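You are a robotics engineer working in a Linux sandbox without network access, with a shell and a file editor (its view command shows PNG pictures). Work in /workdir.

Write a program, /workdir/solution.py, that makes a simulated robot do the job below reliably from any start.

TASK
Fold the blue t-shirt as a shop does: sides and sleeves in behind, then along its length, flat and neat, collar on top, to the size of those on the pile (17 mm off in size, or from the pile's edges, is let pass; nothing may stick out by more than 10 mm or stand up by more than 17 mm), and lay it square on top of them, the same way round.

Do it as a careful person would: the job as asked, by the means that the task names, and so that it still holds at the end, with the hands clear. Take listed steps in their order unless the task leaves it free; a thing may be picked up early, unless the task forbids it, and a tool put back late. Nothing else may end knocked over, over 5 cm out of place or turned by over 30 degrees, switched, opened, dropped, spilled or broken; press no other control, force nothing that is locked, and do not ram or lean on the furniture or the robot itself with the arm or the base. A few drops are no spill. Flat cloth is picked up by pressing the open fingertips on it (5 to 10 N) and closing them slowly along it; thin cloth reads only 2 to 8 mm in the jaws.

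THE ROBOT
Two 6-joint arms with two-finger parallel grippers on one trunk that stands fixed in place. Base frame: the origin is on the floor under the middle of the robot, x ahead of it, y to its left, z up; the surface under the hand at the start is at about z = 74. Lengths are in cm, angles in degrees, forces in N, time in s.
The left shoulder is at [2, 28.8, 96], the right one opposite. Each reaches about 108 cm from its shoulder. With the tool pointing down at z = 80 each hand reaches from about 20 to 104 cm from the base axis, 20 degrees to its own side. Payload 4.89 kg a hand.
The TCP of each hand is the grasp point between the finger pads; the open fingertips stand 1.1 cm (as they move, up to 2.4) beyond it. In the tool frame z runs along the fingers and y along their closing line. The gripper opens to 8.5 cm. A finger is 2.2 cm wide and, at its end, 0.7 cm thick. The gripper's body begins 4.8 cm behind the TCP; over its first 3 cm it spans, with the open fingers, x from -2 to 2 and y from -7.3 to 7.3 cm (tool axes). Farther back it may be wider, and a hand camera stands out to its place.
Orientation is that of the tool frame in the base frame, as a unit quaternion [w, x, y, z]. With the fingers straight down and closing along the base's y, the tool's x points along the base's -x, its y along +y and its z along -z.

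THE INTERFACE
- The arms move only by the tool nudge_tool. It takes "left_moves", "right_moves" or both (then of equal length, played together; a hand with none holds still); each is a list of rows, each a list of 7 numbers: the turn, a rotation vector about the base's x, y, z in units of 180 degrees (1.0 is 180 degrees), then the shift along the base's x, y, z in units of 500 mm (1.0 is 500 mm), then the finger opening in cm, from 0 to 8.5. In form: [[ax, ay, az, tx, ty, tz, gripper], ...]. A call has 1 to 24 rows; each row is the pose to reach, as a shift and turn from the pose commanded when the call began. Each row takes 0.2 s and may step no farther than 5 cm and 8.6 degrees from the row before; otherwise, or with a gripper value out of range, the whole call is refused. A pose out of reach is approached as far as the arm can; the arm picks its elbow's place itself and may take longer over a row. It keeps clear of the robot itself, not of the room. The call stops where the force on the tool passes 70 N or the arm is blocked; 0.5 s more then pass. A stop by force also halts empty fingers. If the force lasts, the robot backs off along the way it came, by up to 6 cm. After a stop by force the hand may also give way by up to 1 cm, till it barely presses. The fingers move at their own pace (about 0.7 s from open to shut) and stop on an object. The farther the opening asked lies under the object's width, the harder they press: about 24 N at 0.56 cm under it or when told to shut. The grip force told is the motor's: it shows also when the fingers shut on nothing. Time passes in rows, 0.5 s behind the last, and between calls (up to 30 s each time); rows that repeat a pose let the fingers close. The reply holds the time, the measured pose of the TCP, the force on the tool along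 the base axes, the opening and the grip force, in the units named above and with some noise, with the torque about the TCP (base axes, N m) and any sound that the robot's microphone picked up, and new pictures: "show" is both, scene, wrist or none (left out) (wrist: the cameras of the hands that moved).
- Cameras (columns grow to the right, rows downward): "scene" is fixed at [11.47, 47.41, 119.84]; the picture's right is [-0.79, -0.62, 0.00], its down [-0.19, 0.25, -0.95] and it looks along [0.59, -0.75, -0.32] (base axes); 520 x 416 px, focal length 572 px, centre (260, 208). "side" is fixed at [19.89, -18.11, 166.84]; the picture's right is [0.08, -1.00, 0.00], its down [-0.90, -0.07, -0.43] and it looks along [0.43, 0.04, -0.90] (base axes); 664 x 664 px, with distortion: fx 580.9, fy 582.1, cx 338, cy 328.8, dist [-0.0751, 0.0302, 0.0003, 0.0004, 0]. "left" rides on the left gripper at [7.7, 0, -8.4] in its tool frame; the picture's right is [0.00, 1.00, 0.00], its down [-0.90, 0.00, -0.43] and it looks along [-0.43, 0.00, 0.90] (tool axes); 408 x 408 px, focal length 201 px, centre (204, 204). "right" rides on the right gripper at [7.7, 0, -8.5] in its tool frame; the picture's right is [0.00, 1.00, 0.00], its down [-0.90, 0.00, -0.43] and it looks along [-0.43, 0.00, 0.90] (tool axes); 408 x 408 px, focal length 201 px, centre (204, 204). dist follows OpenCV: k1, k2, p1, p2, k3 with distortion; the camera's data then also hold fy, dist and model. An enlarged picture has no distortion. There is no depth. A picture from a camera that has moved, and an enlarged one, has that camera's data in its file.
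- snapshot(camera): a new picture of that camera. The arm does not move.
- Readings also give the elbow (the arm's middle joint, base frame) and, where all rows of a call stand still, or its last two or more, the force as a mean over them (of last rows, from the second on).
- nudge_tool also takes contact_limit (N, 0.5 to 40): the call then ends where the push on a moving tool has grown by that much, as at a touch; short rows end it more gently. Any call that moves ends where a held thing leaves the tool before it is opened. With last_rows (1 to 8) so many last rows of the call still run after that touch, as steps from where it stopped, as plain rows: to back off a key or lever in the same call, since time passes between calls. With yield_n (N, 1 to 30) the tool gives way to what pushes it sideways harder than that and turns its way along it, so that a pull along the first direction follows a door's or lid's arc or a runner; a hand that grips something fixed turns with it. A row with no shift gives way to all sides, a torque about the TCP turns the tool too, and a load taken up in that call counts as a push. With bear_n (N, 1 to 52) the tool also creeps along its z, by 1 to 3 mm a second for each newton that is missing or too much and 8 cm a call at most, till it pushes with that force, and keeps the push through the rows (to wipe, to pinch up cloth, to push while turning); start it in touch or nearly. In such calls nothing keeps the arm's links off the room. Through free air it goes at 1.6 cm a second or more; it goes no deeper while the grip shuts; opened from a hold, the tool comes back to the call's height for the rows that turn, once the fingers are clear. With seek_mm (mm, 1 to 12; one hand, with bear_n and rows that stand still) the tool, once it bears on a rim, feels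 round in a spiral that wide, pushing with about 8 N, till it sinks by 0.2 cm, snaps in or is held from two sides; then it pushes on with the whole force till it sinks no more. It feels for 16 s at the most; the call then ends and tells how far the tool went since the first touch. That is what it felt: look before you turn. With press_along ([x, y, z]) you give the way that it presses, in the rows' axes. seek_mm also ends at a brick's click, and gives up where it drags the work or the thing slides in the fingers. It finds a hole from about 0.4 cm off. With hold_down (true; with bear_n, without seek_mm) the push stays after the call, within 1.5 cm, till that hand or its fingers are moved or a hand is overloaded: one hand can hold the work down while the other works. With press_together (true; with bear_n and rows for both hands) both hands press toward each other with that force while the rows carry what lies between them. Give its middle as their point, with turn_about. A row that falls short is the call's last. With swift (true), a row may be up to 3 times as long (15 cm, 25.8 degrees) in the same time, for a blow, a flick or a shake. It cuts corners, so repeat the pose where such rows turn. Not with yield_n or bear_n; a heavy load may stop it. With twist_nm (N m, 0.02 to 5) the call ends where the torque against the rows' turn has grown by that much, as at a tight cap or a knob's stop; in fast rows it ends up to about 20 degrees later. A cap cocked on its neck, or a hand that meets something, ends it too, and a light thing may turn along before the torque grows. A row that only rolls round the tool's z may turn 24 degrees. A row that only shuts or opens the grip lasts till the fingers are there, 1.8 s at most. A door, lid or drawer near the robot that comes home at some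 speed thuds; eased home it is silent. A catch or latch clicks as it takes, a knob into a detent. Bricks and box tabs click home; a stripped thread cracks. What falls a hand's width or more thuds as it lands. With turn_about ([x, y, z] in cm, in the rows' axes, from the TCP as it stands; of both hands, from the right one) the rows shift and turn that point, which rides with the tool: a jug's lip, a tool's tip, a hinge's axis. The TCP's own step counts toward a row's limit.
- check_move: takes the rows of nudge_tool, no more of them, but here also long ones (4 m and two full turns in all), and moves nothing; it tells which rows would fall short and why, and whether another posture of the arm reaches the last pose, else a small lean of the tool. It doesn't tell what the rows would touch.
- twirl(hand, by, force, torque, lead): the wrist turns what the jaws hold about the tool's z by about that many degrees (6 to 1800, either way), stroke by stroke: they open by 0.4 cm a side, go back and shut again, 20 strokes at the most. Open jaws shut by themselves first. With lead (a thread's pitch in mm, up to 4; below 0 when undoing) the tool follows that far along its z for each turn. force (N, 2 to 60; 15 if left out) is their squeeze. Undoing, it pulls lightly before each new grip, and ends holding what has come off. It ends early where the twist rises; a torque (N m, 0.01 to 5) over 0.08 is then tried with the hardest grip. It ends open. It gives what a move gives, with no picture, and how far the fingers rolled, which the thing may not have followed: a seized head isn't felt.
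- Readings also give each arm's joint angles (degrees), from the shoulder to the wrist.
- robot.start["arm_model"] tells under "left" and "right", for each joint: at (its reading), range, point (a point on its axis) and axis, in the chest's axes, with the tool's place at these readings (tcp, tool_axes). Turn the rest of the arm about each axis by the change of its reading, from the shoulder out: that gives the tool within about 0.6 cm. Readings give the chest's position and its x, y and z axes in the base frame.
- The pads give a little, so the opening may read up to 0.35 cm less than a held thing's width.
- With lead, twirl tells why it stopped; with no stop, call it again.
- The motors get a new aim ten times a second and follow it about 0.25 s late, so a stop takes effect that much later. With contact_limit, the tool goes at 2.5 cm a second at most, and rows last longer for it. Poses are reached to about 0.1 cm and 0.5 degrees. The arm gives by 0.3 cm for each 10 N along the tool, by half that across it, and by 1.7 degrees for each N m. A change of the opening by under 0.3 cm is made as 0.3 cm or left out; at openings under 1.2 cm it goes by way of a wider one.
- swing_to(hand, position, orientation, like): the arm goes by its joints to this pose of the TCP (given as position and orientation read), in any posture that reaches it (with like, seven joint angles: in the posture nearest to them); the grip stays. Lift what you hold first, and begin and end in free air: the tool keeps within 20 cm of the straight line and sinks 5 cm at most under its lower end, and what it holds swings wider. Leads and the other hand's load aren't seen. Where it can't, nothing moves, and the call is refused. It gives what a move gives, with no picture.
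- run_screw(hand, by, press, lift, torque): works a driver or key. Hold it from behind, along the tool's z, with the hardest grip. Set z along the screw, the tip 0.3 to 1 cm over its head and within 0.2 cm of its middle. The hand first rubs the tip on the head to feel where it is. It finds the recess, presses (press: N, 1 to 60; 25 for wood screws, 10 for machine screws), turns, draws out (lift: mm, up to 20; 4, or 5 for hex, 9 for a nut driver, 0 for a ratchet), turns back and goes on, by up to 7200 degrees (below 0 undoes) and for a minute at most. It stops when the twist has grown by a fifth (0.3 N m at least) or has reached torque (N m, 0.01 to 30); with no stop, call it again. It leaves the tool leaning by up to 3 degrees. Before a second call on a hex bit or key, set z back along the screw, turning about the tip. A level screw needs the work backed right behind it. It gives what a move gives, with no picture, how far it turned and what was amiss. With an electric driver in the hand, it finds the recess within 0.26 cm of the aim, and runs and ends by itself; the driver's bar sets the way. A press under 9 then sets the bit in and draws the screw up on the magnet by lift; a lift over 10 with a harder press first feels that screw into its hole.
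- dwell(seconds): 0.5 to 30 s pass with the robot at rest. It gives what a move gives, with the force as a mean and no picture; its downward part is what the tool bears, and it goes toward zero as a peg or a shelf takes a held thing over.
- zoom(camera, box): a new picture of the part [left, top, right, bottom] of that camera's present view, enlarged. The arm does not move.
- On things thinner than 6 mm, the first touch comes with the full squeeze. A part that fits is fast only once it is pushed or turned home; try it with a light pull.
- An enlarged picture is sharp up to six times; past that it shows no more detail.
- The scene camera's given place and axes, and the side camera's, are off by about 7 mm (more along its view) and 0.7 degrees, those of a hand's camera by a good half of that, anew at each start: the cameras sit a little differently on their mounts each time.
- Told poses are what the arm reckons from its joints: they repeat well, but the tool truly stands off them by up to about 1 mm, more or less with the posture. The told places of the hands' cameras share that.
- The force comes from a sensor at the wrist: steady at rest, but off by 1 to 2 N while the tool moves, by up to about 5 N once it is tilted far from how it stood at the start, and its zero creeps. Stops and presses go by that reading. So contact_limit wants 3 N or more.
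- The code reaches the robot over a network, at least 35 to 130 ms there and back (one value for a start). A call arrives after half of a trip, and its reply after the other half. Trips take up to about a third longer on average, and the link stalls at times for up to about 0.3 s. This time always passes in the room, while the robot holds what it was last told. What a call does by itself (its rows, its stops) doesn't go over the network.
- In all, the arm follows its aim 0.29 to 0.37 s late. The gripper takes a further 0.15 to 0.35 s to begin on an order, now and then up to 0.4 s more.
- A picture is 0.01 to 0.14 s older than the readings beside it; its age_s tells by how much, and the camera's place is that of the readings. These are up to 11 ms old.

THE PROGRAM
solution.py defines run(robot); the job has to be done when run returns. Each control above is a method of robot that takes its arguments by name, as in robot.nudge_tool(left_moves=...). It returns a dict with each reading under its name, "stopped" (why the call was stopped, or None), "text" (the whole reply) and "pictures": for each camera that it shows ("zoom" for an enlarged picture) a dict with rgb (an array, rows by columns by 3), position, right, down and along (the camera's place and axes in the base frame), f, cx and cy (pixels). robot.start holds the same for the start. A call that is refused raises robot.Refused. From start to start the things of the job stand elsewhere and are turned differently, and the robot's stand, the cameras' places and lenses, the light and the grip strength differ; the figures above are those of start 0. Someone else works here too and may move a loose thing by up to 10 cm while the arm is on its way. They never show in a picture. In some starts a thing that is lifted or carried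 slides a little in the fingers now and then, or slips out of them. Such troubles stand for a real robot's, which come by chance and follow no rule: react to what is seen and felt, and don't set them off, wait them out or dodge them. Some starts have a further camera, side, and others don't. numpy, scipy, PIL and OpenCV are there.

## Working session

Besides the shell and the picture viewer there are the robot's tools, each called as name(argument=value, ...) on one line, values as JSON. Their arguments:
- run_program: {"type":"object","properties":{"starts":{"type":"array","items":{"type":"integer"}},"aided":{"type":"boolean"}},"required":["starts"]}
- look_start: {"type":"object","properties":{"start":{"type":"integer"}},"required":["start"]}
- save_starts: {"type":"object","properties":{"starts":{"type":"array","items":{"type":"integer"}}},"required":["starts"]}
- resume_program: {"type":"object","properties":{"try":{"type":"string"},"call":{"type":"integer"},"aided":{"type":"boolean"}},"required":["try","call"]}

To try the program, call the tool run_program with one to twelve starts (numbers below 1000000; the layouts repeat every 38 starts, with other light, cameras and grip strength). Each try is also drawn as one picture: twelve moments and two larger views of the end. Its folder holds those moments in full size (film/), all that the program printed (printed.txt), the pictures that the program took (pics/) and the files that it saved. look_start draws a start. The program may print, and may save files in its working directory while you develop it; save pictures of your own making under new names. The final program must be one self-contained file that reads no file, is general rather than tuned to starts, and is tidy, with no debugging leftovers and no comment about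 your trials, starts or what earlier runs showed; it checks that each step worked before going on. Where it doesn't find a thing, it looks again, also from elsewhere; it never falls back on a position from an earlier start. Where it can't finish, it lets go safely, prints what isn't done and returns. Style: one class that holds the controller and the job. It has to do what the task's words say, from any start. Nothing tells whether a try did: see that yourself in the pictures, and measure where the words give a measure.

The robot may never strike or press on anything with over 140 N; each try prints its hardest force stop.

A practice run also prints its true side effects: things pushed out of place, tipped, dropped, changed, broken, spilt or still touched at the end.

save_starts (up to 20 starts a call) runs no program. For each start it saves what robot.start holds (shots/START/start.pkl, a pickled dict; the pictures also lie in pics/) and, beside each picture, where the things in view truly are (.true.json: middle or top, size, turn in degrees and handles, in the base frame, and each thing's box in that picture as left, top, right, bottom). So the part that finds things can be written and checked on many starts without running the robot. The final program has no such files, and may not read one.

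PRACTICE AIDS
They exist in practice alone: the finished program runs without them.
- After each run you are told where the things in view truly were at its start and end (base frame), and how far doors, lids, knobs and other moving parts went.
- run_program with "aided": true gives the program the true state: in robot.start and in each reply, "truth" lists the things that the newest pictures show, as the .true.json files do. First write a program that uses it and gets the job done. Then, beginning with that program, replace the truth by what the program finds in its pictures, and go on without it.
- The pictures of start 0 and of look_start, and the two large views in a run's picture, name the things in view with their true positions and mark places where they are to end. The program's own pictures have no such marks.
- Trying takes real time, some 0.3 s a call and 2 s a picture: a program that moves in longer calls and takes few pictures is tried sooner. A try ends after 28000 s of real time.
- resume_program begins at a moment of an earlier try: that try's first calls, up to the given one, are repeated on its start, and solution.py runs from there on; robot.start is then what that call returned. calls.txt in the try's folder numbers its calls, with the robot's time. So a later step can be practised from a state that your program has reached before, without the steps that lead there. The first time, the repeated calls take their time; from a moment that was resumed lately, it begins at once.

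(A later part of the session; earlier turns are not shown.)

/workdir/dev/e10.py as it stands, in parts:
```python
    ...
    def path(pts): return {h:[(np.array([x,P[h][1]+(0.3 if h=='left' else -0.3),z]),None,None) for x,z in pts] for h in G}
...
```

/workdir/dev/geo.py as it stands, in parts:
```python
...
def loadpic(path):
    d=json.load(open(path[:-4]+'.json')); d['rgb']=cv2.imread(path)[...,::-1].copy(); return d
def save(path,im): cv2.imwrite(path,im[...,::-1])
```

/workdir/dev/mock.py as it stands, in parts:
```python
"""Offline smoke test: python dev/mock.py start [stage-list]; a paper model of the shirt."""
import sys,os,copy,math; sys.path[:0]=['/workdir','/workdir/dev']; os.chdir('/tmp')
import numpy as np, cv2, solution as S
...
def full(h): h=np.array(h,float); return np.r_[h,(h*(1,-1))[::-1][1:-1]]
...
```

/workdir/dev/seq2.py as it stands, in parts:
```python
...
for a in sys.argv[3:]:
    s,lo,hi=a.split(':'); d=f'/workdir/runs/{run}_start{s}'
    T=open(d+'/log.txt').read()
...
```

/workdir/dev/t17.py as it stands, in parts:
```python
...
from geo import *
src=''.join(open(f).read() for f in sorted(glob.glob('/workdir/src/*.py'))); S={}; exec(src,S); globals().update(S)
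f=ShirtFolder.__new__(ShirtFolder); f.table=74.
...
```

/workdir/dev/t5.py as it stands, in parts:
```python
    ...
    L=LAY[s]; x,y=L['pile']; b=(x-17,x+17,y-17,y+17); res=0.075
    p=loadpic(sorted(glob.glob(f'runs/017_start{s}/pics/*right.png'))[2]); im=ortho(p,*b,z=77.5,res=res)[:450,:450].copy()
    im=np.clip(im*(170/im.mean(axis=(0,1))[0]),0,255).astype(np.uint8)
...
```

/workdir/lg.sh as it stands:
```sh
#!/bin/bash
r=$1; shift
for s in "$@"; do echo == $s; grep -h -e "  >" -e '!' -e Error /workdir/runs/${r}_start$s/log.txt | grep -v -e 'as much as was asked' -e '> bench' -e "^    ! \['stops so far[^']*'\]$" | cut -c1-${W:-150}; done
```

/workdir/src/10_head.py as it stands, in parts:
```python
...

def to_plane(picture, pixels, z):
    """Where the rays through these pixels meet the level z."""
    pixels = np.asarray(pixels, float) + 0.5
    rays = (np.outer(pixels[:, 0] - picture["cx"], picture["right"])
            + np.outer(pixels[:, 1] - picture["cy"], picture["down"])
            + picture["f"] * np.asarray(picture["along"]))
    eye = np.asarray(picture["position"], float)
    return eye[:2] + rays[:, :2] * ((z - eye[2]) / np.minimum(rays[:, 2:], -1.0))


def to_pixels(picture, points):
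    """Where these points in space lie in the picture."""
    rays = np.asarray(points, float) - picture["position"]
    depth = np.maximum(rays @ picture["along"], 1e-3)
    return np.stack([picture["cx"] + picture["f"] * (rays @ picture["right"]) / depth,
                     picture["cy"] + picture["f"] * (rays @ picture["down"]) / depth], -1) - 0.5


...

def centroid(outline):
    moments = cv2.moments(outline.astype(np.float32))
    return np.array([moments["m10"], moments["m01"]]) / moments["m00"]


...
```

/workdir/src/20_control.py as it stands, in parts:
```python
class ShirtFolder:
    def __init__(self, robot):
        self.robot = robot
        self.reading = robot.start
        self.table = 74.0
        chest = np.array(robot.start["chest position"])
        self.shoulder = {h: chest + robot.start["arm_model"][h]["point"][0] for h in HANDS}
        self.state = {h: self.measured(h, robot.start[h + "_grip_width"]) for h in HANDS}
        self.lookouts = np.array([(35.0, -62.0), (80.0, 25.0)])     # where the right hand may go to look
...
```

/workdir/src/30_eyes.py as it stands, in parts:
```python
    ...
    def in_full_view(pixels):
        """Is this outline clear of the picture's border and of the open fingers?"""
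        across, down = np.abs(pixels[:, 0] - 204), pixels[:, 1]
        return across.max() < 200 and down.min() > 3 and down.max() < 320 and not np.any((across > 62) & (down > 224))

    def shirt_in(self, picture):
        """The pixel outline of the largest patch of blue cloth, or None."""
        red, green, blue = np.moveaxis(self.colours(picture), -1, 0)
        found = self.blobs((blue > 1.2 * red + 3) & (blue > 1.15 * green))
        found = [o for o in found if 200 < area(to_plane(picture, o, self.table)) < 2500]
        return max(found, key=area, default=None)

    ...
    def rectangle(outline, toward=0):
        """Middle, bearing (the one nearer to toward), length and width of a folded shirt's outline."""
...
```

run_program(starts=[76,85,89,79,106,108,78,113,92,91,93,102], aided=true)

```text
start 76: the program ran to its end; ended at 200 s after 80 calls; force stops 0; side effects: none; picture: runs/024_start76/film.png
truly, at the start (base frame, cm): blue t-shirt middle [57.9, -10.0, 76.6], its own corners (two of the hem, then the upper outer ends) [[59.6, -10.8, 74.1], [56.6, -4.8, 74.1], [54.7, -1.1, 74.5], [64.0, -17.8, 74.1]], the middle of its top edge [58.6, 1.5, 74.1], 24% lying open; folded yellow t-shirt middle [52.7, -51.0, 77.1], turned -62.0 degrees; folded grey t-shirt middle [53.4, -50.6, 75.0], turned -64.0 degrees; worn drive wheel middle [45.5, 25.0, 74.8], turned -90.0 degrees; scrap tray middle [62.5, 29.0, 75.1], turned -94.0 degrees; new drive wheel middle [49.5, 32.0, 74.8], turned -90.0 degrees
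truly, at the end (base frame, cm): blue t-shirt middle [64.8, -0.3, 74.7], its own corners (two of the hem, then the upper outer ends) [[85.1, 2.4, 74.6], [85.4, -0.7, 75.2], [53.2, 5.0, 75.3], [55.1, -6.7, 76.4]], the middle of its top edge [45.4, -1.2, 74.2], 48% lying open; scrap tray middle [62.5, 29.0, 75.1], turned -94.0 degrees; extruder leaflet middle [82.9, 45.1, 87.3], turned -90.0 degrees; worn drive wheel middle [45.5, 25.0, 74.8], turned -90.0 degrees; new drive wheel middle [49.5, 32.0, 74.8], turned -90.0 degrees

start 85: the program ran to its end; ended at 212 s after 85 calls; force stops 0; side effects: none; picture: runs/024_start85/film.png
truly, at the start (base frame, cm): blue t-shirt middle [78.4, -12.8, 76.6], its own corners (two of the hem, then the upper outer ends) [[80.0, -13.8, 74.1], [77.8, -7.5, 74.1], [76.3, -3.6, 74.5], [83.5, -21.3, 74.1]], the middle of its top edge [80.5, -1.5, 74.1], 24% lying open; worn drive wheel middle [60.5, 30.0, 74.8], turned -90.0 degrees; new drive wheel middle [64.5, 37.0, 74.8], turned -90.0 degrees; folded yellow t-shirt middle [74.0, -38.9, 77.1], turned -73.0 degrees; scrap tray middle [77.5, 34.0, 75.1], turned -94.0 degrees; folded grey t-shirt middle [74.9, -37.8, 75.0], turned -75.0 degrees
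truly, at the end (base frame, cm): blue t-shirt middle [72.5, -39.4, 79.4], its own corners (two of the hem, then the upper outer ends) [[77.3, -31.9, 78.7], [81.7, -44.5, 79.0], [77.9, -34.3, 79.5], [74.9, -40.2, 78.6]], the middle of its top edge [84.1, -35.8, 78.3], 31% lying open; folded yellow t-shirt middle [74.0, -38.9, 77.1], turned -73.0 degrees; folded grey t-shirt middle [74.9, -37.8, 75.0], turned -75.0 degrees

start 89: the program ran to its end; ended at 326 s after 129 calls; force stops 0; side effects: none; picture: runs/024_start89/film.png
truly, at the start (base frame, cm): blue t-shirt middle [57.0, 1.3, 76.6], its own corners (two of the hem, then the upper outer ends) [[58.7, 0.5, 74.1], [55.5, 6.4, 74.1], [53.4, 10.1, 74.5], [63.4, -6.3, 74.1]], the middle of its top edge [57.3, 12.8, 74.1], 24% lying open; folded yellow t-shirt middle [67.6, -42.6, 77.1], turned -59.0 degrees; folded grey t-shirt middle [68.1, -42.1, 75.0], turned -62.0 degrees; worn drive wheel middle [45.5, 35.0, 74.8], turned -90.0 degrees; scrap tray middle [62.5, 39.0, 75.1], turned -94.0 degrees; new drive wheel middle [49.5, 42.0, 74.8], turned -90.0 degrees
truly, at the end (base frame, cm): blue t-shirt middle [66.9, -44.6, 79.3], its own corners (two of the hem, then the upper outer ends) [[70.5, -35.6, 78.7], [73.6, -44.0, 78.5], [72.0, -39.6, 79.0], [72.2, -46.7, 79.6]], the middle of its top edge [78.1, -38.3, 78.3], 32% lying open; folded yellow t-shirt middle [67.6, -42.6, 77.1], turned -59.0 degrees; folded grey t-shirt middle [68.1, -42.1, 75.0], turned -62.0 degrees

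start 79: the program ran to its end; ended at 320 s after 129 calls; force stops 0; side effects: none; picture: runs/024_start79/film.png
truly, at the start (base frame, cm): blue t-shirt middle [51.6, -2.3, 76.6], its own corners (two of the hem, then the upper outer ends) [[53.2, -3.3, 74.1], [51.0, 3.0, 74.1], [49.5, 6.9, 74.5], [56.7, -10.8, 74.1]], the middle of its top edge [53.7, 9.0, 74.1], 24% lying open; folded yellow t-shirt middle [60.1, -28.1, 77.1], turned -75.0 degrees; folded grey t-shirt middle [61.1, -26.8, 75.0], turned -78.0 degrees; scrap tray middle [52.5, 44.0, 75.1], turned -94.0 degrees; extruder leaflet middle [72.9, 60.0, 87.3], turned -90.0 degrees; new drive wheel middle [39.5, 47.0, 74.8], turned -90.0 degrees; worn drive wheel middle [35.5, 40.0, 74.8], turned -90.0 degrees
truly, at the end (base frame, cm): blue t-shirt middle [58.0, -28.5, 79.6], its own corners (two of the hem, then the upper outer ends) [[62.1, -20.4, 79.4], [66.6, -32.2, 78.8], [64.8, -27.1, 78.9], [61.2, -31.4, 79.8]], the middle of its top edge [69.1, -23.6, 78.3], 29% lying open; folded yellow t-shirt middle [60.1, -28.1, 77.1], turned -75.0 degrees; folded grey t-shirt middle [61.1, -26.8, 75.0], turned -78.0 degrees

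start 106: the program ran to its end; ended at 276 s after 108 calls; force stops 0; side effects: none; picture: runs/024_start106/film.png
truly, at the start (base frame, cm): blue t-shirt middle [57.7, -11.0, 76.6], its own corners (two of the hem, then the upper outer ends) [[59.5, -11.5, 74.1], [55.5, -6.1, 74.1], [53.0, -2.8, 74.5], [65.0, -17.6, 74.1]], the middle of its top edge [56.4, 0.4, 74.1], 24% lying open; folded yellow t-shirt middle [55.1, -45.9, 77.1], turned -121.0 degrees; folded grey t-shirt middle [55.9, -45.6, 75.0], turned -124.0 degrees; scrap tray middle [52.5, 34.0, 75.1], turned -94.0 degrees; worn drive wheel middle [35.5, 30.0, 74.8], turned -90.0 degrees; new drive wheel middle [39.5, 37.0, 74.8], turned -90.0 degrees
truly, at the end (base frame, cm): blue t-shirt middle [53.0, -44.7, 79.4], its own corners (two of the hem, then the upper outer ends) [[62.3, -44.3, 79.0], [58.1, -51.9, 78.5], [59.0, -41.6, 79.7], [53.0, -50.0, 79.0]], the middle of its top edge [63.3, -51.8, 78.3], 29% lying open; folded yellow t-shirt middle [55.1, -45.9, 77.1], turned -121.0 degrees; folded grey t-shirt middle [55.9, -45.6, 75.0], turned -124.0 degrees

start 108: the program ran to its end; ended at 188 s after 79 calls; force stops 1, the hardest at 70 N; side effects: none; picture: runs/024_start108/film.png
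truly, at the start (base frame, cm): blue t-shirt middle [48.9, -23.3, 76.6], its own corners (two of the hem, then the upper outer ends) [[50.8, -23.7, 74.1], [46.6, -18.5, 74.1], [44.0, -15.2, 74.5], [56.5, -29.6, 74.1]], the middle of its top edge [47.3, -11.9, 74.1], 24% lying open; folded yellow t-shirt middle [46.4, -48.9, 77.1], turned -89.0 degrees; folded grey t-shirt middle [47.4, -48.5, 75.0], turned -92.0 degrees; scrap tray middle [47.5, 24.0, 75.1], turned -94.0 degrees
truly, at the end (base frame, cm): blue t-shirt middle [48.8, -3.4, 74.8], its own corners (two of the hem, then the upper outer ends) [[70.5, -3.3, 75.4], [70.7, -5.5, 75.6], [38.7, -4.8, 75.5], [37.5, -4.6, 75.8]], the middle of its top edge [29.2, -3.3, 74.2], 49% lying open; scrap tray middle [47.5, 24.0, 75.1], turned -94.0 degrees; extruder leaflet middle [69.2, 41.2, 87.3], turned -87.0 degrees

start 78: the program ran to its end; ended at 208 s after 85 calls; force stops 0; side effects: none; picture: runs/024_start78/film.png
truly, at the start (base frame, cm): blue t-shirt middle [49.7, -1.7, 76.6], its own corners (two of the hem, then the upper outer ends) [[51.6, -1.6, 74.1], [46.1, 2.2, 74.1], [42.6, 4.5, 74.5], [58.8, -5.6, 74.1]], the middle of its top edge [44.8, 8.7, 74.1], 24% lying open; folded yellow t-shirt middle [54.2, -45.6, 77.1], turned -88.0 degrees; folded grey t-shirt middle [55.2, -45.1, 75.0], turned -91.0 degrees; scrap tray middle [47.5, 39.0, 75.1], turned -94.0 degrees; extruder leaflet middle [67.8, 55.0, 87.3], turned -90.0 degrees
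truly, at the end (base frame, cm): blue t-shirt middle [49.2, -46.3, 79.1], its own corners (two of the hem, then the upper outer ends) [[59.7, -39.0, 79.0], [59.9, -50.0, 78.6], [51.3, -43.9, 79.1], [51.0, -50.0, 79.0]], the middle of its top edge [59.8, -44.3, 78.4], 27% lying open; folded yellow t-shirt middle [54.2, -45.6, 77.1], turned -88.0 degrees; folded grey t-shirt middle [55.2, -45.1, 75.0], turned -91.0 degrees

start 113: the program ran to its end; ended at 417 s after 173 calls; force stops 0; side effects: none; picture: runs/024_start113/film.png
truly, at the start (base frame, cm): blue t-shirt middle [76.6, 6.8, 76.6], its own corners (two of the hem, then the upper outer ends) [[78.0, 5.6, 74.1], [76.9, 12.2, 74.1], [76.2, 16.3, 74.5], [80.0, -2.4, 74.1]], the middle of its top edge [80.8, 17.5, 74.1], 24% lying open; worn drive wheel middle [60.5, 40.0, 74.8], turned -90.0 degrees; scrap tray middle [77.5, 44.0, 75.1], turned -94.0 degrees; new drive wheel middle [64.5, 47.0, 74.8], turned -90.0 degrees; folded yellow t-shirt middle [69.5, -39.7, 77.1], turned -74.0 degrees; folded grey t-shirt middle [70.4, -38.5, 75.0], turned -77.0 degrees
truly, at the end (base frame, cm): blue t-shirt middle [67.7, -39.7, 79.3], its own corners (two of the hem, then the upper outer ends) [[72.9, -32.6, 78.9], [77.6, -45.8, 78.7], [75.3, -38.1, 79.3], [73.0, -40.0, 78.8]], the middle of its top edge [78.5, -34.2, 78.3], 33% lying open; folded yellow t-shirt middle [69.5, -39.7, 77.1], turned -74.0 degrees; folded grey t-shirt middle [70.4, -38.5, 75.0], turned -77.0 degrees

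start 92: the program ran to its end; ended at 208 s after 85 calls; force stops 0; side effects: none; picture: runs/024_start92/film.png
truly, at the start (base frame, cm): blue t-shirt middle [39.0, -0.3, 76.6], its own corners (two of the hem, then the upper outer ends) [[40.4, -1.6, 74.1], [39.6, 5.1, 74.1], [39.0, 9.2, 74.5], [42.1, -9.6, 74.1]], the middle of its top edge [43.6, 10.3, 74.1], 24% lying open; folded yellow t-shirt middle [53.5, -40.9, 77.1], turned -118.0 degrees; scrap tray middle [47.5, 39.0, 75.1], turned -94.0 degrees; extruder leaflet middle [67.9, 55.0, 87.3], turned -90.0 degrees; folded grey t-shirt middle [54.4, -40.5, 75.0], turned -121.0 degrees
truly, at the end (base frame, cm): blue t-shirt middle [52.2, -40.3, 79.5], its own corners (two of the hem, then the upper outer ends) [[60.3, -40.8, 78.7], [56.9, -47.2, 78.5], [53.7, -44.0, 79.0], [56.1, -40.3, 78.7]], the middle of its top edge [62.9, -46.0, 78.3], 28% lying open; folded yellow t-shirt middle [53.5, -40.9, 77.1], turned -118.0 degrees; folded grey t-shirt middle [54.4, -40.5, 75.0], turned -121.0 degrees

start 91: the program ran to its end; ended at 164 s after 65 calls; force stops 0; side effects: none; picture: runs/024_start91/film.png
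truly, at the start (base frame, cm): blue t-shirt middle [46.3, -2.2, 76.6], its own corners (two of the hem, then the upper outer ends) [[47.7, -3.5, 74.1], [46.8, 3.2, 74.1], [46.2, 7.3, 74.5], [49.5, -11.5, 74.1]], the middle of its top edge [50.8, 8.4, 74.1], 24% lying open; extruder leaflet middle [67.9, 60.0, 87.3], turned -90.0 degrees; scrap tray middle [47.5, 44.0, 75.1], turned -94.0 degrees; folded yellow t-shirt middle [37.2, -33.1, 77.1], turned -69.0 degrees; folded grey t-shirt middle [38.0, -32.2, 75.0], turned -72.0 degrees
truly, at the end (base frame, cm): blue t-shirt middle [48.7, 1.7, 74.3], its own corners (two of the hem, then the upper outer ends) [[71.1, 16.1, 75.8], [70.6, -13.1, 75.2], [37.4, -21.5, 74.1], [37.9, 25.4, 75.4]], the middle of its top edge [28.5, 1.8, 74.2], 98% lying open; folded yellow t-shirt middle [37.3, -30.7, 77.1], turned -70.0 degrees; folded grey t-shirt middle [38.0, -32.2, 75.0], turned -73.0 degrees

start 93: the program ran to its end; ended at 259 s after 110 calls; force stops 0; side effects: none; picture: runs/024_start93/film.png
truly, at the start (base frame, cm): blue t-shirt middle [54.4, 1.3, 76.6], its own corners (two of the hem, then the upper outer ends) [[56.3, 1.5, 74.1], [50.9, 5.3, 74.1], [47.4, 7.7, 74.5], [63.5, -2.7, 74.1]], the middle of its top edge [49.7, 11.8, 74.1], 24% lying open; scrap tray middle [52.5, 39.0, 75.1], turned -94.0 degrees; extruder leaflet middle [72.9, 55.0, 87.3], turned -90.0 degrees; worn drive wheel middle [35.5, 35.0, 74.8], turned -90.0 degrees; new drive wheel middle [39.5, 42.0, 74.8], turned -90.0 degrees; folded yellow t-shirt middle [45.5, -46.1, 77.1], turned -104.0 degrees; folded grey t-shirt middle [46.4, -46.1, 75.0], turned -107.0 degrees
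truly, at the end (base frame, cm): blue t-shirt middle [42.3, -45.8, 79.5], its own corners (two of the hem, then the upper outer ends) [[51.7, -43.8, 78.8], [49.2, -53.8, 79.2], [49.7, -50.1, 79.8], [43.2, -48.8, 79.9]], the middle of its top edge [53.2, -47.4, 78.3], 28% lying open; folded yellow t-shirt middle [45.5, -46.1, 77.1], turned -104.0 degrees; folded grey t-shirt middle [46.4, -46.1, 75.0], turned -107.0 degrees

start 102: the program ran to its end; ended at 273 s after 107 calls; force stops 0; side effects: none; picture: runs/024_start102/film.png
truly, at the start (base frame, cm): blue t-shirt middle [71.4, -4.5, 76.6], its own corners (two of the hem, then the upper outer ends) [[73.3, -4.4, 74.1], [67.9, -0.6, 74.1], [64.4, 1.8, 74.5], [80.4, -8.6, 74.1]], the middle of its top edge [66.7, 5.9, 74.1], 24% lying open; scrap tray middle [67.5, 34.0, 75.1], turned -94.0 degrees; worn drive wheel middle [50.5, 30.0, 74.8], turned -90.0 degrees; new drive wheel middle [54.5, 37.0, 74.8], turned -90.0 degrees; folded yellow t-shirt middle [68.4, -38.9, 77.1], turned -91.0 degrees; folded grey t-shirt middle [69.4, -38.7, 75.0], turned -94.0 degrees; extruder leaflet middle [87.9, 50.0, 87.3], turned -90.0 degrees
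truly, at the end (base frame, cm): blue t-shirt middle [67.3, -39.2, 79.5], its own corners (two of the hem, then the upper outer ends) [[75.9, -33.4, 78.3], [74.4, -44.9, 79.2], [72.5, -35.4, 79.5], [71.3, -43.9, 79.4]], the middle of its top edge [79.8, -40.3, 78.2], 28% lying open; folded yellow t-shirt middle [68.4, -38.9, 77.1], turned -91.0 degrees; folded grey t-shirt middle [69.4, -38.7, 75.0], turned -94.0 degrees
```

```bash
cd /workdir; W=170 ./lg.sh 024 76 85 89 79 106 108 78 113 92 91 93 102 | grep -v -e profile
```

```text
== 76
  > variant 0.0 2.0 10.5 20.0
  > relay 38.0 180.0 21.29 90.0
  > relay 42.0 74.11 23.9 0.0
  > open 3.04 [85.19, -0.25] -177.4 1258.75 [2.12, 3.33, 2.96] [28.88, 29.11, 30.32] 19.3 -22.99
  > relay 40.0 -2.6 21.07 0.0
  > relay 42.0 1.92 27.29 0.0
  > open 0.04 [85.47, 0.14] -179.78 1381.99 [0.66, 1.38, 1.4] [31.03, 31.23, 31.4] 23.55 -23.76
  > side [86.73, -1.02] 179.7 0.98 [[-14.8, -15.2, -15.8, -21.9, -21.4], [7.7, 8.0, 8.2, 8.0, 8.0]]
  > strip [64.49, -0.25] 182.5 42.23 16.52
== 85
  > variant 9.0 0.0 10.5 20.0
  > relay 38.0 180.0 21.63 90.0
  > relay 42.0 68.09 25.69 0.0
  > open 0.63 [88.5, 1.85] -176.41 1348.58 [1.77, 1.77, 2.11] [30.48, 30.94, 31.22] 23.51 -22.21
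  > side [88.99, 1.14] -176.72 0.99 [[-15.1, -15.3, -15.6, -20.9, -20.8], [9.3, 9.3, 9.0, 8.7, 8.7]]
  > strip [66.79, 0.47] 184.5 43.58 18.28
  > package [56.29, -0.2] 185.5 21.5 18.06 pile [72.86, -38.95] 19.5 21.7 17.96
  > final [-0.41, -0.17] 0.5 22.19 19.83
  > final2 [-0.39, -0.0] 0.0 22.23 19.73
== 89
  > variant 13.0 -2.0 10.5 20.0
  > relay 38.0 180.0 21.12 90.0
  > relay 42.0 59.61 24.61 0.0
  > open 4.1 [86.92, 0.54] 175.22 1217.21 [5.57, 4.25, 3.62] [31.01, 30.85, 30.76] 22.82 -20.32
  > relay 40.0 4.78 21.04 0.0
  > relay 42.0 -1.77 27.2 0.0
  > open 2.59 [85.19, 0.5] -178.16 1227.47 [1.79, 2.94, 3.79] [31.25, 30.62, 30.8] 18.31 -19.57
  > relay 40.0 -1.84 21.0 0.0
  > relay 42.0 0.07 27.84 0.0
  > open 1.37 [85.18, 0.49] -178.0 1338.42 [0.22, 0.46, 0.42] [30.17, 30.29, 30.49] 19.26 -23.56
  > side [85.77, -0.77] 179.9 0.98 [[-15.3, -15.3, -15.3, -21.2, -21.0], [7.5, 7.8, 8.0, 8.0, 7.8]]
  > strip [64.08, -0.38] 181.5 42.98 17.98
  > package [54.53, -0.53] 182.5 21.73 18.18 pile [67.54, -42.9] 31.0 22.13 19.26
  > final [0.02, -0.37] 1.5 22.95 19.2
  > final2 [-0.13, -0.44] 2.5 22.94 19.09
== 79
  > variant 3.0 2.0 12.5 20.0
  > relay 38.0 180.0 21.63 90.0
  > relay 42.0 59.69 24.57 0.0
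  > open 2.84 [77.43, 7.07] 176.44 1203.04 [4.09, 4.32, 3.51] [30.3, 30.75, 31.07] 19.48 -20.36
  > relay 40.0 3.56 25.07 0.0
  > relay 42.0 2.01 27.47 0.0
  > open 1.79 [76.29, 6.86] -179.61 1287.75 [2.21, 2.28, 2.68] [30.69, 30.76, 31.04] 18.43 -23.32
  > relay 40.0 -0.39 25.0 0.0
  > relay 42.0 -1.12 27.83 0.0
  > open 1.35 [76.17, 6.57] -179.54 1290.49 [2.33, 1.77, 2.25] [30.6, 30.84, 30.97] 19.67 -22.42
  > side [76.66, 5.55] 179.81 0.99 [[-15.3, -15.3, -15.3, -21.0, -19.7], [7.2, 8.3, 9.2, 9.3, 9.4]]
  > strip [54.81, 5.26] 180.5 42.36 18.4
  > package [44.15, 5.03] 177.0 21.35 18.37 pile [59.86, -28.19] 15.0 21.41 17.95
  > final [-0.76, 0.32] 1.5 21.75 19.16
  > final2 [-0.9, 0.33] 2.5 21.79 19.31
== 106
  > variant 30.0 0.0 12.5 20.0
  > relay 38.0 180.0 21.71 90.0
  > relay 42.0 60.82 22.51 0.0
  > open 1.36 [75.52, 0.47] 178.39 1308.95 [2.85, 2.46, 2.08] [31.01, 31.07, 31.49] 23.23 -20.44
  > relay 40.0 1.61 25.08 0.0
  > relay 42.0 -1.67 28.24 0.0
  > open -0.67 [73.63, 0.33] -178.98 1431.8 [0.05, 0.29, 0.53] [31.68, 31.8, 31.81] 24.59 -23.5
  > side [74.23, -0.45] -179.25 0.98 [[-15.0, -15.3, -15.3, -21.3, -20.7], [8.4, 8.7, 8.7, 8.6, 8.6]]
  > strip [53.02, -0.47] 182.5 43.54 16.72
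  > package [43.1, -1.05] 182.0 21.64 16.93 pile [54.44, -46.01] -29.5 22.01 18.58
  > final [-0.92, 0.09] -1.0 22.5 17.95
  > final2 [-1.02, 0.09] -1.0 22.49 17.92
== 108
  > variant 32.0 -2.0 12.5 20.0
  > relay 38.0 180.0 21.84 90.0
  > relay 42.0 69.84 23.13 0.0
  > relay 40.0 -27.88 25.08 0.0
  > relay 42.0 -16.43 28.04 0.0
  > open 0.82 [71.55, -4.22] 178.26 1344.45 [0.3, 0.36, 0.41] [30.51, 30.59, 30.92] 20.76 -20.35
  > side [72.03, -5.19] 177.31 0.99 [[-15.2, -15.2, -15.3, -18.3, -19.9], [7.8, 8.1, 8.1, 8.1, 8.3]]
  > strip [50.63, -3.28] 179.0 43.65 17.52
    ! ['stops so far: 1, the hardest at 70 N', 'stopped in row 3 (left hand): the force on the tool passed its limit at 70 N (the readings are from after the stop); the c
== 78
  > variant 2.0 2.0 10.5 30.0
  > relay 38.0 180.0 21.84 90.0
  > relay 42.0 67.69 26.68 0.0
  > open -0.07 [66.61, 1.85] -179.64 1390.1 [0.58, 0.99, 1.06] [31.19, 31.48, 31.95] 22.16 -23.17
  > side [67.17, 1.55] -179.39 0.97 [[-15.0, -15.3, -15.8, -22.3, -20.6], [8.7, 9.0, 9.2, 9.1, 9.1]]
  > strip [45.18, 1.44] 182.5 44.42 18.87
    ! ["left hand out of reach, approached as far as the arm can: row 2 (row 2: the arm would meet the robot's body; short by 1.0 cm and 0.0 degrees)"]
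  > package [34.01, 1.24] 184.0 22.34 19.03 pile [52.92, -45.6] 5.5 22.42 18.61
  > final [-3.36, -0.09] -88.0 19.57 19.82
  > final2 [-3.44, -0.02] -88.5 19.48 19.68
== 113
  > variant 37.0 0.0 10.5 30.0
  > relay 38.0 180.0 21.82 90.0
  > relay 42.0 70.09 22.13 0.0
  > open 1.82 [88.9, 1.15] -178.8 1294.6 [1.18, 1.73, 2.1] [30.59, 30.79, 30.82] 18.37 -22.93
  > relay 40.0 -1.2 21.02 0.0
  > relay 42.0 1.98 26.86 0.0
  > open 1.94 [88.22, 0.13] 179.45 1335.99 [0.02, 0.27, 0.51] [31.54, 31.38, 31.11] 18.13 -20.86
  > relay 40.0 0.55 21.0 0.0
  > relay 42.0 -2.31 25.99 0.0
  > open 1.66 [88.53, 0.26] -178.68 1342.82 [-0.35, 0.69, 1.09] [29.95, 30.65, 31.19] 18.68 -23.74
  > relay 40.0 -1.32 21.01 0.0
  > relay 42.0 0.22 27.97 0.0
  > open 2.08 [88.69, 0.33] -177.84 1338.91 [-0.35, 0.52, 0.41] [30.99, 31.34, 31.47] 17.83 -20.33
  > relay 40.0 -2.16 21.0 0.0
  > relay 42.0 -0.05 27.8 0.0
  > open 1.94 [88.83, -1.21] 179.05 1367.31 [0.56, 1.11, 0.97] [31.26, 31.66, 31.87] 18.12 -24.0
  > side [89.41, -1.67] 178.85 0.91 [[-14.9, -15.3, -15.6, -21.8, -20.9], [9.9, 9.8, 9.8, 9.4, 9.3]]
  > strip [67.37, -1.74] 181.0 43.22 17.92
  > package [58.03, -2.02] 180.5 22.41 18.15 pile [68.97, -39.85] 16.5 22.27 18.74
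  > final [-0.41, 0.14] 4.5 22.78 21.28
  > final2 [-0.32, 0.17] 3.5 22.9 21.45
== 92
  > variant 16.0 -2.0 10.5 30.0
  > relay 38.0 180.0 21.68 90.0
  > relay 42.0 68.42 25.17 0.0
  > open 0.81 [70.89, -0.64] 179.18 1329.35 [1.08, 1.9, 1.69] [30.97, 31.32, 31.54] 20.38 -20.6
  > side [71.17, -1.66] 178.41 0.98 [[-15.0, -15.2, -15.6, -20.4, -19.2], [8.1, 8.3, 8.5, 8.3, 8.2]]
  > strip [48.56, -1.78] 184.0 43.38 16.33
  > package [39.03, -2.31] 183.0 22.18 17.06 pile [53.52, -41.05] -25.5 21.95 18.44
  > final [-0.46, 0.23] -1.5 21.69 16.92
  > final2 [-0.55, 0.28] -2.0 21.66 16.85
== 91
  > variant 15.0 2.0 12.5 30.0
  > relay 38.0 180.0 21.39 90.0
  > relay 42.0 74.36 22.64 0.0
  > open 1.49 [70.67, 0.6] -179.55 1280.46 [1.59, 2.31, 1.89] [30.07, 30.77, 31.14] 19.34 -19.44
  > relay 40.0 -0.45 25.02 0.0
  > relay 42.0 -2.64 26.02 0.0
  > open 0.02 [71.32, 2.36] -179.53 1383.61 [0.83, 0.91, 1.0] [30.78, 30.98, 31.2] 24.2 -23.4
    ! ['stopped in row 3 (right hand): the held thing left the tool; the commanded pose is now the measured one']
== 93
  > variant 17.0 0.0 12.5 30.0
  > relay 38.0 180.0 21.09 90.0
  > relay 42.0 65.74 23.62 0.0
  > open 1.6 [73.3, 0.88] -178.96 1272.75 [1.72, 1.97, 2.23] [30.54, 29.67, 30.47] 19.93 -21.77
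  > relay 40.0 -1.04 25.0 0.0
  > relay 42.0 -0.86 27.99 0.0
  > open 1.05 [72.46, -0.26] -179.88 1378.61 [0.57, 0.6, 0.32] [31.57, 31.64, 31.51] 19.9 -23.7
  > side [73.16, -1.11] 179.4 0.98 [[-15.1, -15.2, -15.3, -21.4, -21.9], [8.2, 8.3, 8.8, 9.2, 9.6]]
  > strip [51.78, -1.21] 180.0 43.09 18.36
  > package [41.91, -0.82] 181.5 21.05 18.37 pile [44.5, -46.06] -12.0 21.77 18.19
    ! ['left hand out of reach, approached as far as the arm can: row 4 (row 4: the arm would meet the other arm; short by 2.9 cm and 0.0 degrees)', 'right hand out of re
    ! ['left hand out of reach, approached as far as the arm can: row 1 (row 1: the arm would meet the other arm; short by 0.5 cm and 0.0 degrees)']
    ! ['right hand out of reach, approached as far as the arm can: row 1 (row 1: the arm would meet the other arm; short by 3.0 cm and 0.0 degrees)']
    ! ['left hand out of reach, approached as far as the arm can: row 1 (row 1: the arm would meet the other arm; short by 3.0 cm and 0.0 degrees)', 'the right upper arm 
    ! ['the right upper arm leant on something, up to 19 N']
  > final [-2.57, -1.0] 3.0 19.9 19.36
  > final2 [-2.69, -0.92] 2.0 19.77 19.33
== 102
  > variant 26.0 -2.0 12.5 30.0
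  > relay 38.0 180.0 21.55 90.0
  > relay 42.0 71.12 24.98 0.0
  > open 1.53 [90.01, 0.37] -179.0 1301.59 [1.92, 2.8, 3.03] [30.96, 30.92, 31.19] 20.12 -23.1
  > relay 40.0 -1.0 25.01 0.0
  > relay 42.0 1.18 27.47 0.0
  > open -0.12 [90.42, -0.56] 179.35 1393.59 [0.66, 1.16, 1.32] [31.34, 31.44, 31.49] 24.16 -23.61
  > side [91.13, -1.06] 179.38 0.99 [[-15.0, -15.2, -15.5, -21.7, -19.9], [7.8, 8.2, 8.1, 7.8, 7.7]]
  > strip [68.74, 0.06] 179.0 42.31 16.67
  > package [59.21, -0.13] 180.0 21.8 16.77 pile [68.22, -38.77] 0.0 21.28 17.82
  > final [0.02, -0.56] 0.0 21.41 17.87
  > final2 [-0.02, -0.58] 0.0 21.57 17.87
```

```bash
cd /workdir; H=30 C=8 python dev/seq2.py 024 200 76:25:200 89:25:200 113:25:200 108:25:200 91:25:200
```

```text
(no output)
```

View /workdir/out/a.png

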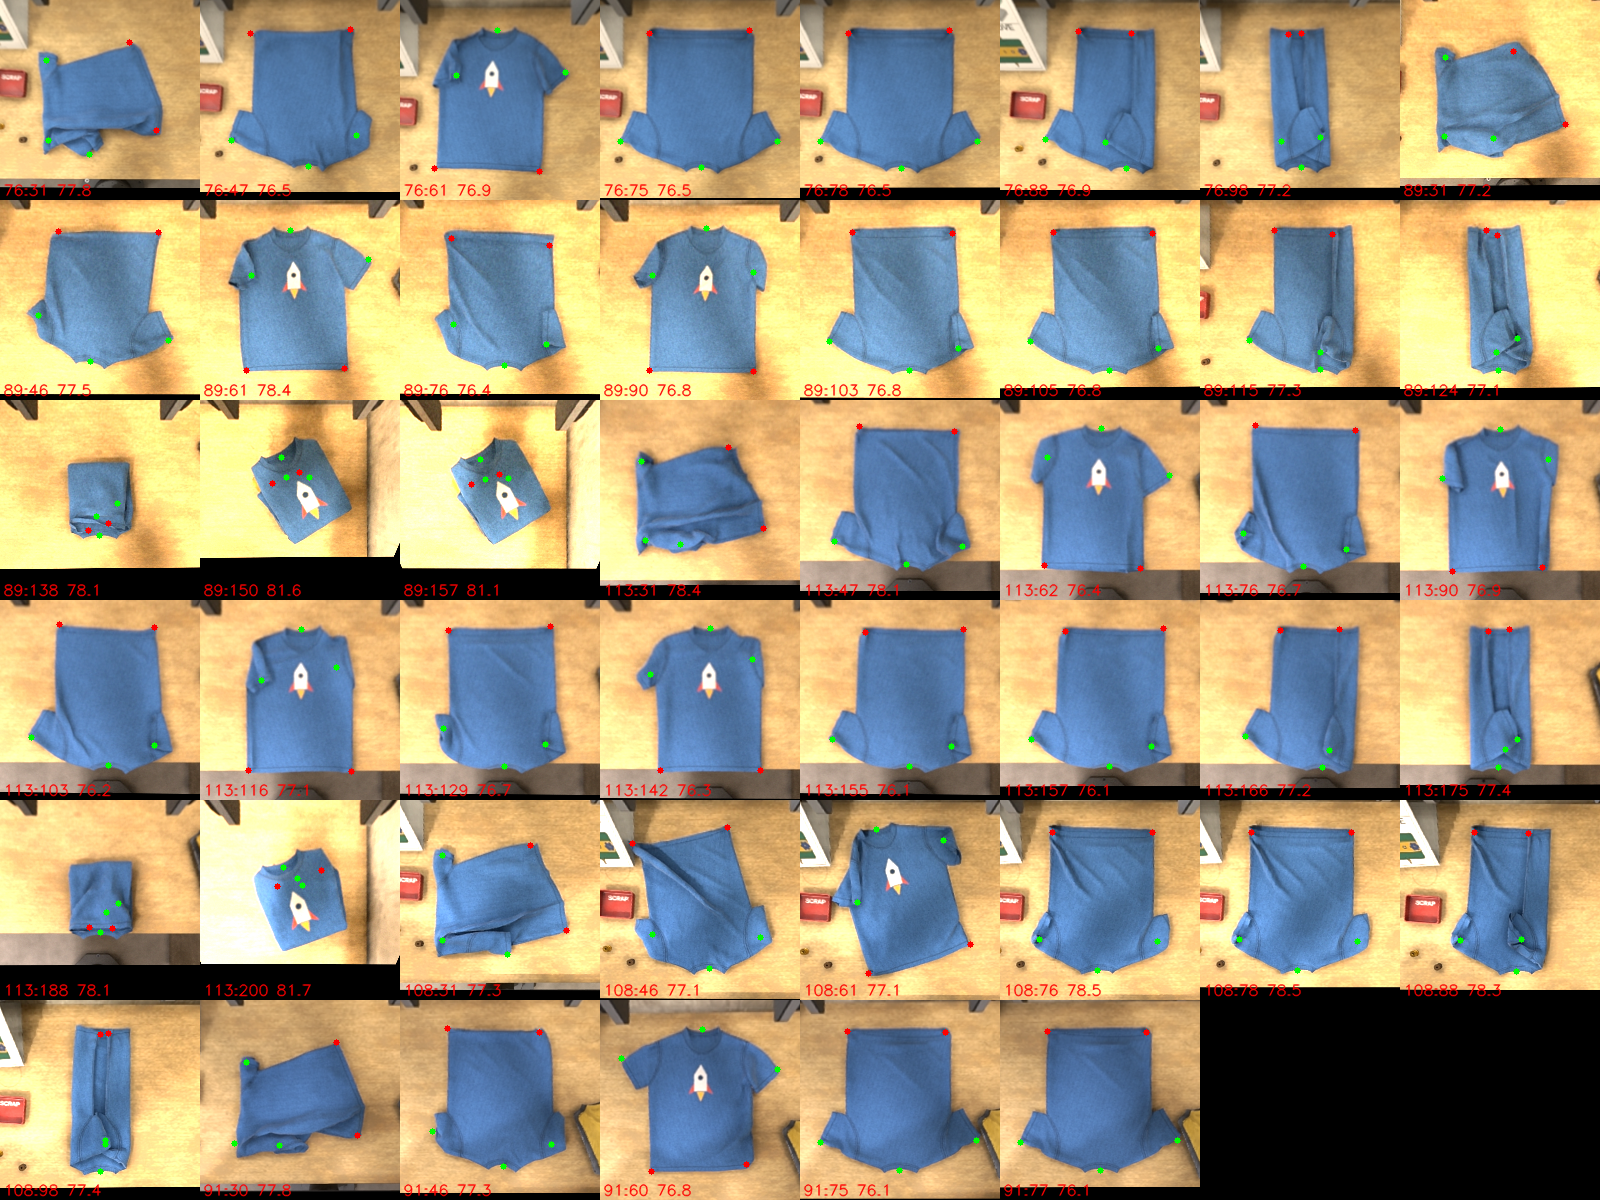

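```bash
cd /workdir; for s in 76 108 91; do echo == $s; tail -n 12 runs/024_start$s/log.txt | grep -v '^    T' | cut -c1-260; done; for s in 78 93; do echo == $s; sed -n '/> package/,/> final /p' runs/024_start$s/log.txt | grep -v '^    T' | cut -c1-330; done
```

```text
== 76
[71] nudg follow<glide t=179 |l [53.6, -5.4, 77.3] F1 w0.31 g31 |r [83.9, 3.2, 77.1] F2 w0.23 g11
[72] nudg follow<let_go t=180 |l [53.6, -5.7, 77.4] F1 w1.99 g0 |r [83.8, 3.1, 77.3] F2 w1.95 g0
[73] nudg follow<glide t=182 |l [53.5, -10.7, 86.5] F1 w2.03 g0 |r [83.9, -2.2, 86.4] F1 w1.95 g0
[74] nudg follow<travel t=186 |l [50.1, 36.0, 108.4] F0 w8.5 g0 |r [64.7, 7.2, 117.4] F0 w8.5 g0
[75] snap look<find t=0
  > strip [64.49, -0.25] 182.5 42.23 16.52
[76] nudg follow<travel t=190 |l [84.1, 7.0, 86.4] F0 w3.51 g0 |r [84.1, -5.7, 86.4] F0 w3.55 g0
[77] nudg follow<pinch t=192 |l [84.0, 7.1, 77.1] F2 w3.51 g0 |r [84.0, -5.6, 77.1] F1 w3.55 g0
[78] nudg pinch<turn_over t=196 |l [84.0, 7.0, 77.0] F7 w0.27 g34 |r [84.0, -5.6, 77.0] F7 w0.0 g27
[79] nudg follow<let_go t=198 |l [84.2, 7.0, 77.0] F6 w1.95 g0 |r [84.1, -5.6, 76.9] F8 w1.99 g0
[80] nudg follow<glide t=200 |l [84.0, 7.0, 85.6] F1 w1.99 g0 |r [84.0, -5.7, 85.6] F0 w1.99 g0
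== 108
[73] nudg follow<glide t=177 |l [38.0, -9.4, 86.3] F2 w2.01 g0 |r [69.9, -6.4, 86.4] F3 w2.04 g0
[74] nudg follow<travel t=181 |l [49.9, 30.8, 108.5] F1 w8.53 g0 |r [50.9, 1.7, 117.5] F0 w8.53 g0
[75] snap look<find t=0
  > strip [50.63, -3.28] 179.0 43.65 17.52
[76] nudg follow<travel t=184 |l [71.3, 3.1, 86.4] F1 w3.47 g0 |r [70.4, -10.3, 86.4] F1 w3.47 g0
[77] nudg follow<pinch t=185 |l [71.2, 3.1, 82.8] F1 w3.47 g0 |r [70.3, -10.3, 82.4] F1 w3.47 g0
    ! ['stops so far: 1, the hardest at 70 N', 'stopped in row 3 (left hand): the force on the tool passed its limit at 70 N (the readings are from after the stop); the commanded pose is now the measured one']
[78] nudg follow<let_go t=187 |l [71.3, 3.1, 82.8] F1 w2.01 g0 |r [70.4, -10.4, 82.5] F0 w1.97 g0
    ! ['stops so far: 1, the hardest at 70 N']
[79] nudg follow<glide t=188 |l [71.2, 3.0, 91.8] F1 w2.01 g0 |r [70.3, -10.3, 91.3] F1 w1.97 g0
    ! ['stops so far: 1, the hardest at 70 N']
== 91
  > open 0.02 [71.32, 2.36] -179.53 1383.61 [0.83, 0.91, 1.0] [30.78, 30.98, 31.2] 24.2 -23.4
[58] nudg follow<travel t=143 |l [49.2, 30.7, 108.6] F0 w8.48 g0 |r [49.7, 1.7, 117.4] F0 w8.51 g0
[59] snap look<find t=0
[60] nudg follow<travel t=147 |l [68.9, -11.8, 86.4] F1 w3.52 g0 |r [38.9, -20.8, 86.5] F1 w3.55 g0
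[61] nudg follow<pinch t=149 |l [68.7, -12.1, 76.8] F1 w3.55 g0 |r [39.0, -20.9, 77.1] F10 w4.19 g4
[62] nudg pinch<turn_over t=156 |l [68.8, -12.0, 76.7] F7 w0.32 g32 |r [39.0, -20.8, 77.3] F6 w3.26 g15
[63] nudg follow<glide t=157 |l [68.7, -10.8, 78.6] F1 w0.32 g32 |r [38.9, -18.1, 82.4] F2 w3.26 g15
    ! ['stopped in row 3 (right hand): the held thing left the tool; the commanded pose is now the measured one']
[64] nudg follow<let_go t=163 |l [68.7, -10.8, 78.6] F1 w2.05 g0 |r [38.9, -18.1, 82.4] F1 w3.26 g15
[65] nudg follow<glide t=164 |l [68.6, -5.5, 87.5] F1 w2.05 g0 |r [38.8, -12.9, 91.4] F1 w3.26 g15
== 78
  > package [34.01, 1.24] 184.0 22.34 19.03 pile [52.92, -45.6] 5.5 22.42 18.61
[66] nudg follow<travel t=151 |l [43.1, 9.4, 86.4] F1 w3.84 g0 |r [43.7, -5.7, 86.4] F0 w3.84 g0
[67] nudg follow<pinch t=153 |l [42.9, 9.4, 77.6] F2 w3.87 g0 |r [43.6, -5.8, 77.7] F1 w3.84 g1
[68] nudg pinch<lay_on_pile t=160 |l [42.9, 9.4, 77.3] F8 w0.8 g14 |r [43.7, -5.8, 77.4] F6 w0.77 g18
[69] nudg follow<glide t=164 |l [42.5, -2.4, 106.0] F1 w0.7 g13 |r [43.3, -17.9, 106.0] F1 w0.67 g15
[70] nudg follow<glide t=167 |l [64.4, -36.0, 105.1] F3 w0.67 g11 |r [66.2, -51.7, 105.3] F1 w0.67 g15
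[71] nudg follow<glide t=172 |l [42.1, -38.2, 83.2] F2 w0.67 g11 |r [43.6, -53.8, 83.1] F1 w0.64 g15
[72] nudg follow<let_go t=173 |l [42.0, -38.1, 83.0] F1 w2.94 g0 |r [43.6, -53.8, 83.0] F1 w3.04 g0
[73] nudg follow<glide t=176 |l [37.1, -38.5, 92.1] F1 w2.94 g0 |r [38.6, -54.3, 92.1] F1 w3.04 g0
[74] nudg follow<travel t=179 |l [50.0, -14.9, 108.4] F0 w8.48 g0 |r [55.2, -43.9, 104.4] F0 w8.51 g0
[75] snap look<find t=0
  > final [-3.36, -0.09] -88.0 19.57 19.82
== 93
  > package [41.91, -0.82] 181.5 21.05 18.37 pile [44.5, -46.06] -12.0 21.77 18.19
[88] nudg follow<travel t=200 |l [50.7, 7.0, 86.4] F1 w3.81 g0 |r [50.9, -7.6, 86.4] F1 w3.81 g0
[89] nudg follow<pinch t=201 |l [50.6, 7.0, 77.7] F2 w3.81 g0 |r [50.9, -7.6, 77.7] F1 w3.81 g0
[90] nudg pinch<lay_on_pile t=205 |l [50.6, 7.0, 77.3] F8 w0.9 g21 |r [50.9, -7.5, 77.2] F7 w0.67 g14
[91] nudg follow<glide t=209 |l [46.6, -6.0, 105.6] F1 w0.83 g20 |r [46.1, -20.7, 105.6] F1 w0.64 g13
[92] nudg follow<glide t=212 |l [57.6, -40.7, 104.1] F1 w0.8 g20 |r [54.7, -55.2, 104.2] F1 w0.61 g13
[93] nudg follow<glide t=216 |l [36.8, -36.4, 83.3] F1 w0.8 g19 |r [34.3, -51.7, 83.4] F2 w0.61 g12
[94] nudg follow<let_go t=218 |l [36.7, -36.3, 83.3] F2 w3.01 g0 |r [34.3, -51.8, 83.4] F0 w3.01 g0
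[95] nudg follow<glide t=220 |l [32.6, -35.3, 86.6] F1 w3.01 g0 |r [29.9, -50.8, 88.3] F0 w3.01 g0
    ! ['left hand out of reach, approached as far as the arm can: row 4 (row 4: the arm would meet the other arm; short by 2.9 cm and 0.0 degrees)', 'right hand out of reach, approached as far as the arm can: row 4 (row 4: the arm would meet the other arm; short by 1.3 cm and 0.0 degrees)']
[96] nudg follow<travel t=221 |l [32.7, -35.3, 86.8] F1 w3.01 g0 |r [29.9, -50.8, 88.3] F0 w3.01 g0
    ! ['left hand out of reach, approached as far as the arm can: row 1 (row 1: the arm would meet the other arm; short by 0.5 cm and 0.0 degrees)']
[97] nudg follow<travel t=222 |r [29.9, -50.8, 88.3] F0 w8.51 g0
    ! ['right hand out of reach, approached as far as the arm can: row 1 (row 1: the arm would meet the other arm; short by 3.0 cm and 0.0 degrees)']
[98] nudg follow<travel t=224 |l [33.0, -35.3, 86.2] F14 w8.32 g0
    ! ['left hand out of reach, approached as far as the arm can: row 1 (row 1: the arm would meet the other arm; short by 3.0 cm and 0.0 degrees)', 'the right upper arm leant on something, up to 14 N']
[99] nudg follow<travel t=229 |l [44.0, -14.9, 109.0] F1 w8.51 g0 |r [46.7, -43.8, 104.4] F1 w8.51 g0
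    ! ['the right upper arm leant on something, up to 19 N']
[100] snap look<find t=0
  > final [-2.57, -1.0] 3.0 19.9 19.36
```

```bash
cd /workdir; cat > dev/fin.py <<'E'
# fin.py run px starts...: package, laid and patted shirt in the pile's frame, with the true pile drawn
import sys,re,glob; sys.path[:0]=['/workdir','/workdir/dev']
import os; os.chdir('/tmp')
import numpy as np, cv2
from geo import *
src=''.join(open(f).read() for f in sorted(glob.glob('/workdir/src/*.py'))); S={}; exec(src,S); exec(open('/workdir/dev/layouts.py').read(),S)
f=S['ShirtFolder'].__new__(S['ShirtFolder']); f.table=74.
run,px=sys.argv[1],int(sys.argv[2]); H=16; ims=[]; N=int(os.environ.get('N',2))
for s in sys.argv[3:]:
    L=S['LAY'][int(s)%38]; d=f'/workdir/runs/{run}_start{s}'; row=[]
    for p in sorted(glob.glob(d+'/pics/*right.png'))[3:]:
        P=loadpic(p); o=f.shirt_in(P)
        if o is None or not f.in_full_view(o): continue
        c=S['centroid'](S['to_plane'](P,o,79.3)); on=np.linalg.norm(c-L['pile'])<11
        z=79.3 if on else 75.3; o=S['to_plane'](P,o,z); m,w,l,wd=f.rectangle(o,0)
        if l>30 or (not on and S['area'](o)<.8*l*wd): continue
        if on: m,w=np.array(L['pile']),L['yaw']+90
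        g=np.linspace(H,-H,px); pts=m+np.stack(np.meshgrid(g,g,indexing='ij'),-1)@S['axes'](w)
        uv=S['to_pixels'](P,np.concatenate([pts,np.full((px,px,1),z)],-1)).astype(np.float32)
        im=cv2.remap(P['rgb'],uv[...,0],uv[...,1],cv2.INTER_CUBIC).astype(np.float32)
        b=np.median(im[px//2-40:px//2+40,px//2-40:px//2+40,2]); im=np.clip(im*170/b,0,255).astype(np.uint8).copy()
        k=px/2/H; cv2.rectangle(im,(int(px/2-9.45*k),int(px/2-11.45*k)),(int(px/2+9.45*k),int(px/2+11.45*k)),(255,0,0),1)
        cv2.putText(im,f'{s}:{os.path.basename(p)[:3]}',(3,px-5),0,0.5,(255,0,0),1,cv2.LINE_AA); row.append((on,im))
    ims+=([im for on,im in row if not on][-1:] if N>1 else [])+[im for on,im in row if on][-max(1,N-1):]
C=int(os.environ.get('C',6)); rows=[ims[i:i+C] for i in range(0,len(ims),C)]
save('/workdir/out/a.png',np.vstack([np.hstack(r+[np.zeros((px,px,3),np.uint8)]*(C-len(r))) for r in rows]))
E
python dev/fin.py 024 260 85 89 79 106 78 113 92 93 102; for s in 85 89 79 106 78 113 92 93 102; do echo $s $(grep -B1 '> final' runs/024_start$s/log.txt | grep '^    T' | sed 's/.*\] \([0-9.]* [0-9.]* \[\[.*\)/\1/' | awk '{print $1}') $(grep '^    T' runs/024_start$s/log.txt | tail -1 | sed 's/.*\] \([0-9.]* [0-9.]* \[\[.*\)/\1/'); done
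```

```text
85 82.0 81.8 81.8 0.31 [[60.3, -34.5, 79.2], [65.9, -50.6, 79.2], [86.4, -45.1, 79.0], [79.3, -27.0, 78.6]]
89 81.6 81.1 81.1 0.32 [[53.5, -42.2, 79.4], [62.7, -57.0, 80.3], [81.3, -46.7, 78.6], [73.2, -31.0, 79.6]]
79 82.1 81.7 81.7 0.29 [[46.3, -23.3, 79.0], [51.4, -39.5, 79.9], [70.9, -34.2, 78.4], [66.5, -17.0, 78.8]]
106 81.9 81.4 81.4 0.29 [[40.5, -46.9, 80.3], [58.9, -58.5, 78.9], [67.2, -43.8, 78.9], [48.2, -32.9, 80.3]]
78 81.5 81.2 81.2 0.27 [[39.7, -37.9, 78.0], [41.6, -56.2, 77.2], [59.9, -55.1, 79.5], [58.6, -35.8, 79.6]]
113 81.7 81.2 81.2 0.33 [[55.0, -34.9, 79.3], [61.0, -51.3, 79.1], [81.5, -44.7, 79.4], [74.6, -26.2, 77.3]]
92 81.8 81.5 81.5 0.28 [[39.6, -43.4, 80.6], [60.0, -52.1, 78.2], [65.7, -37.2, 78.1], [47.2, -28.5, 79.7]]
93 82.0 81.8 81.8 0.28 [[31.5, -51.6, 79.4], [50.6, -57.9, 79.5], [53.5, -38.5, 78.8], [34.1, -35.7, 80.1]]
102 81.8 81.5 81.5 0.28 [[58.3, -30.5, 79.8], [57.5, -47.4, 80.4], [79.7, -48.2, 78.7], [78.9, -31.3, 78.6]]
```

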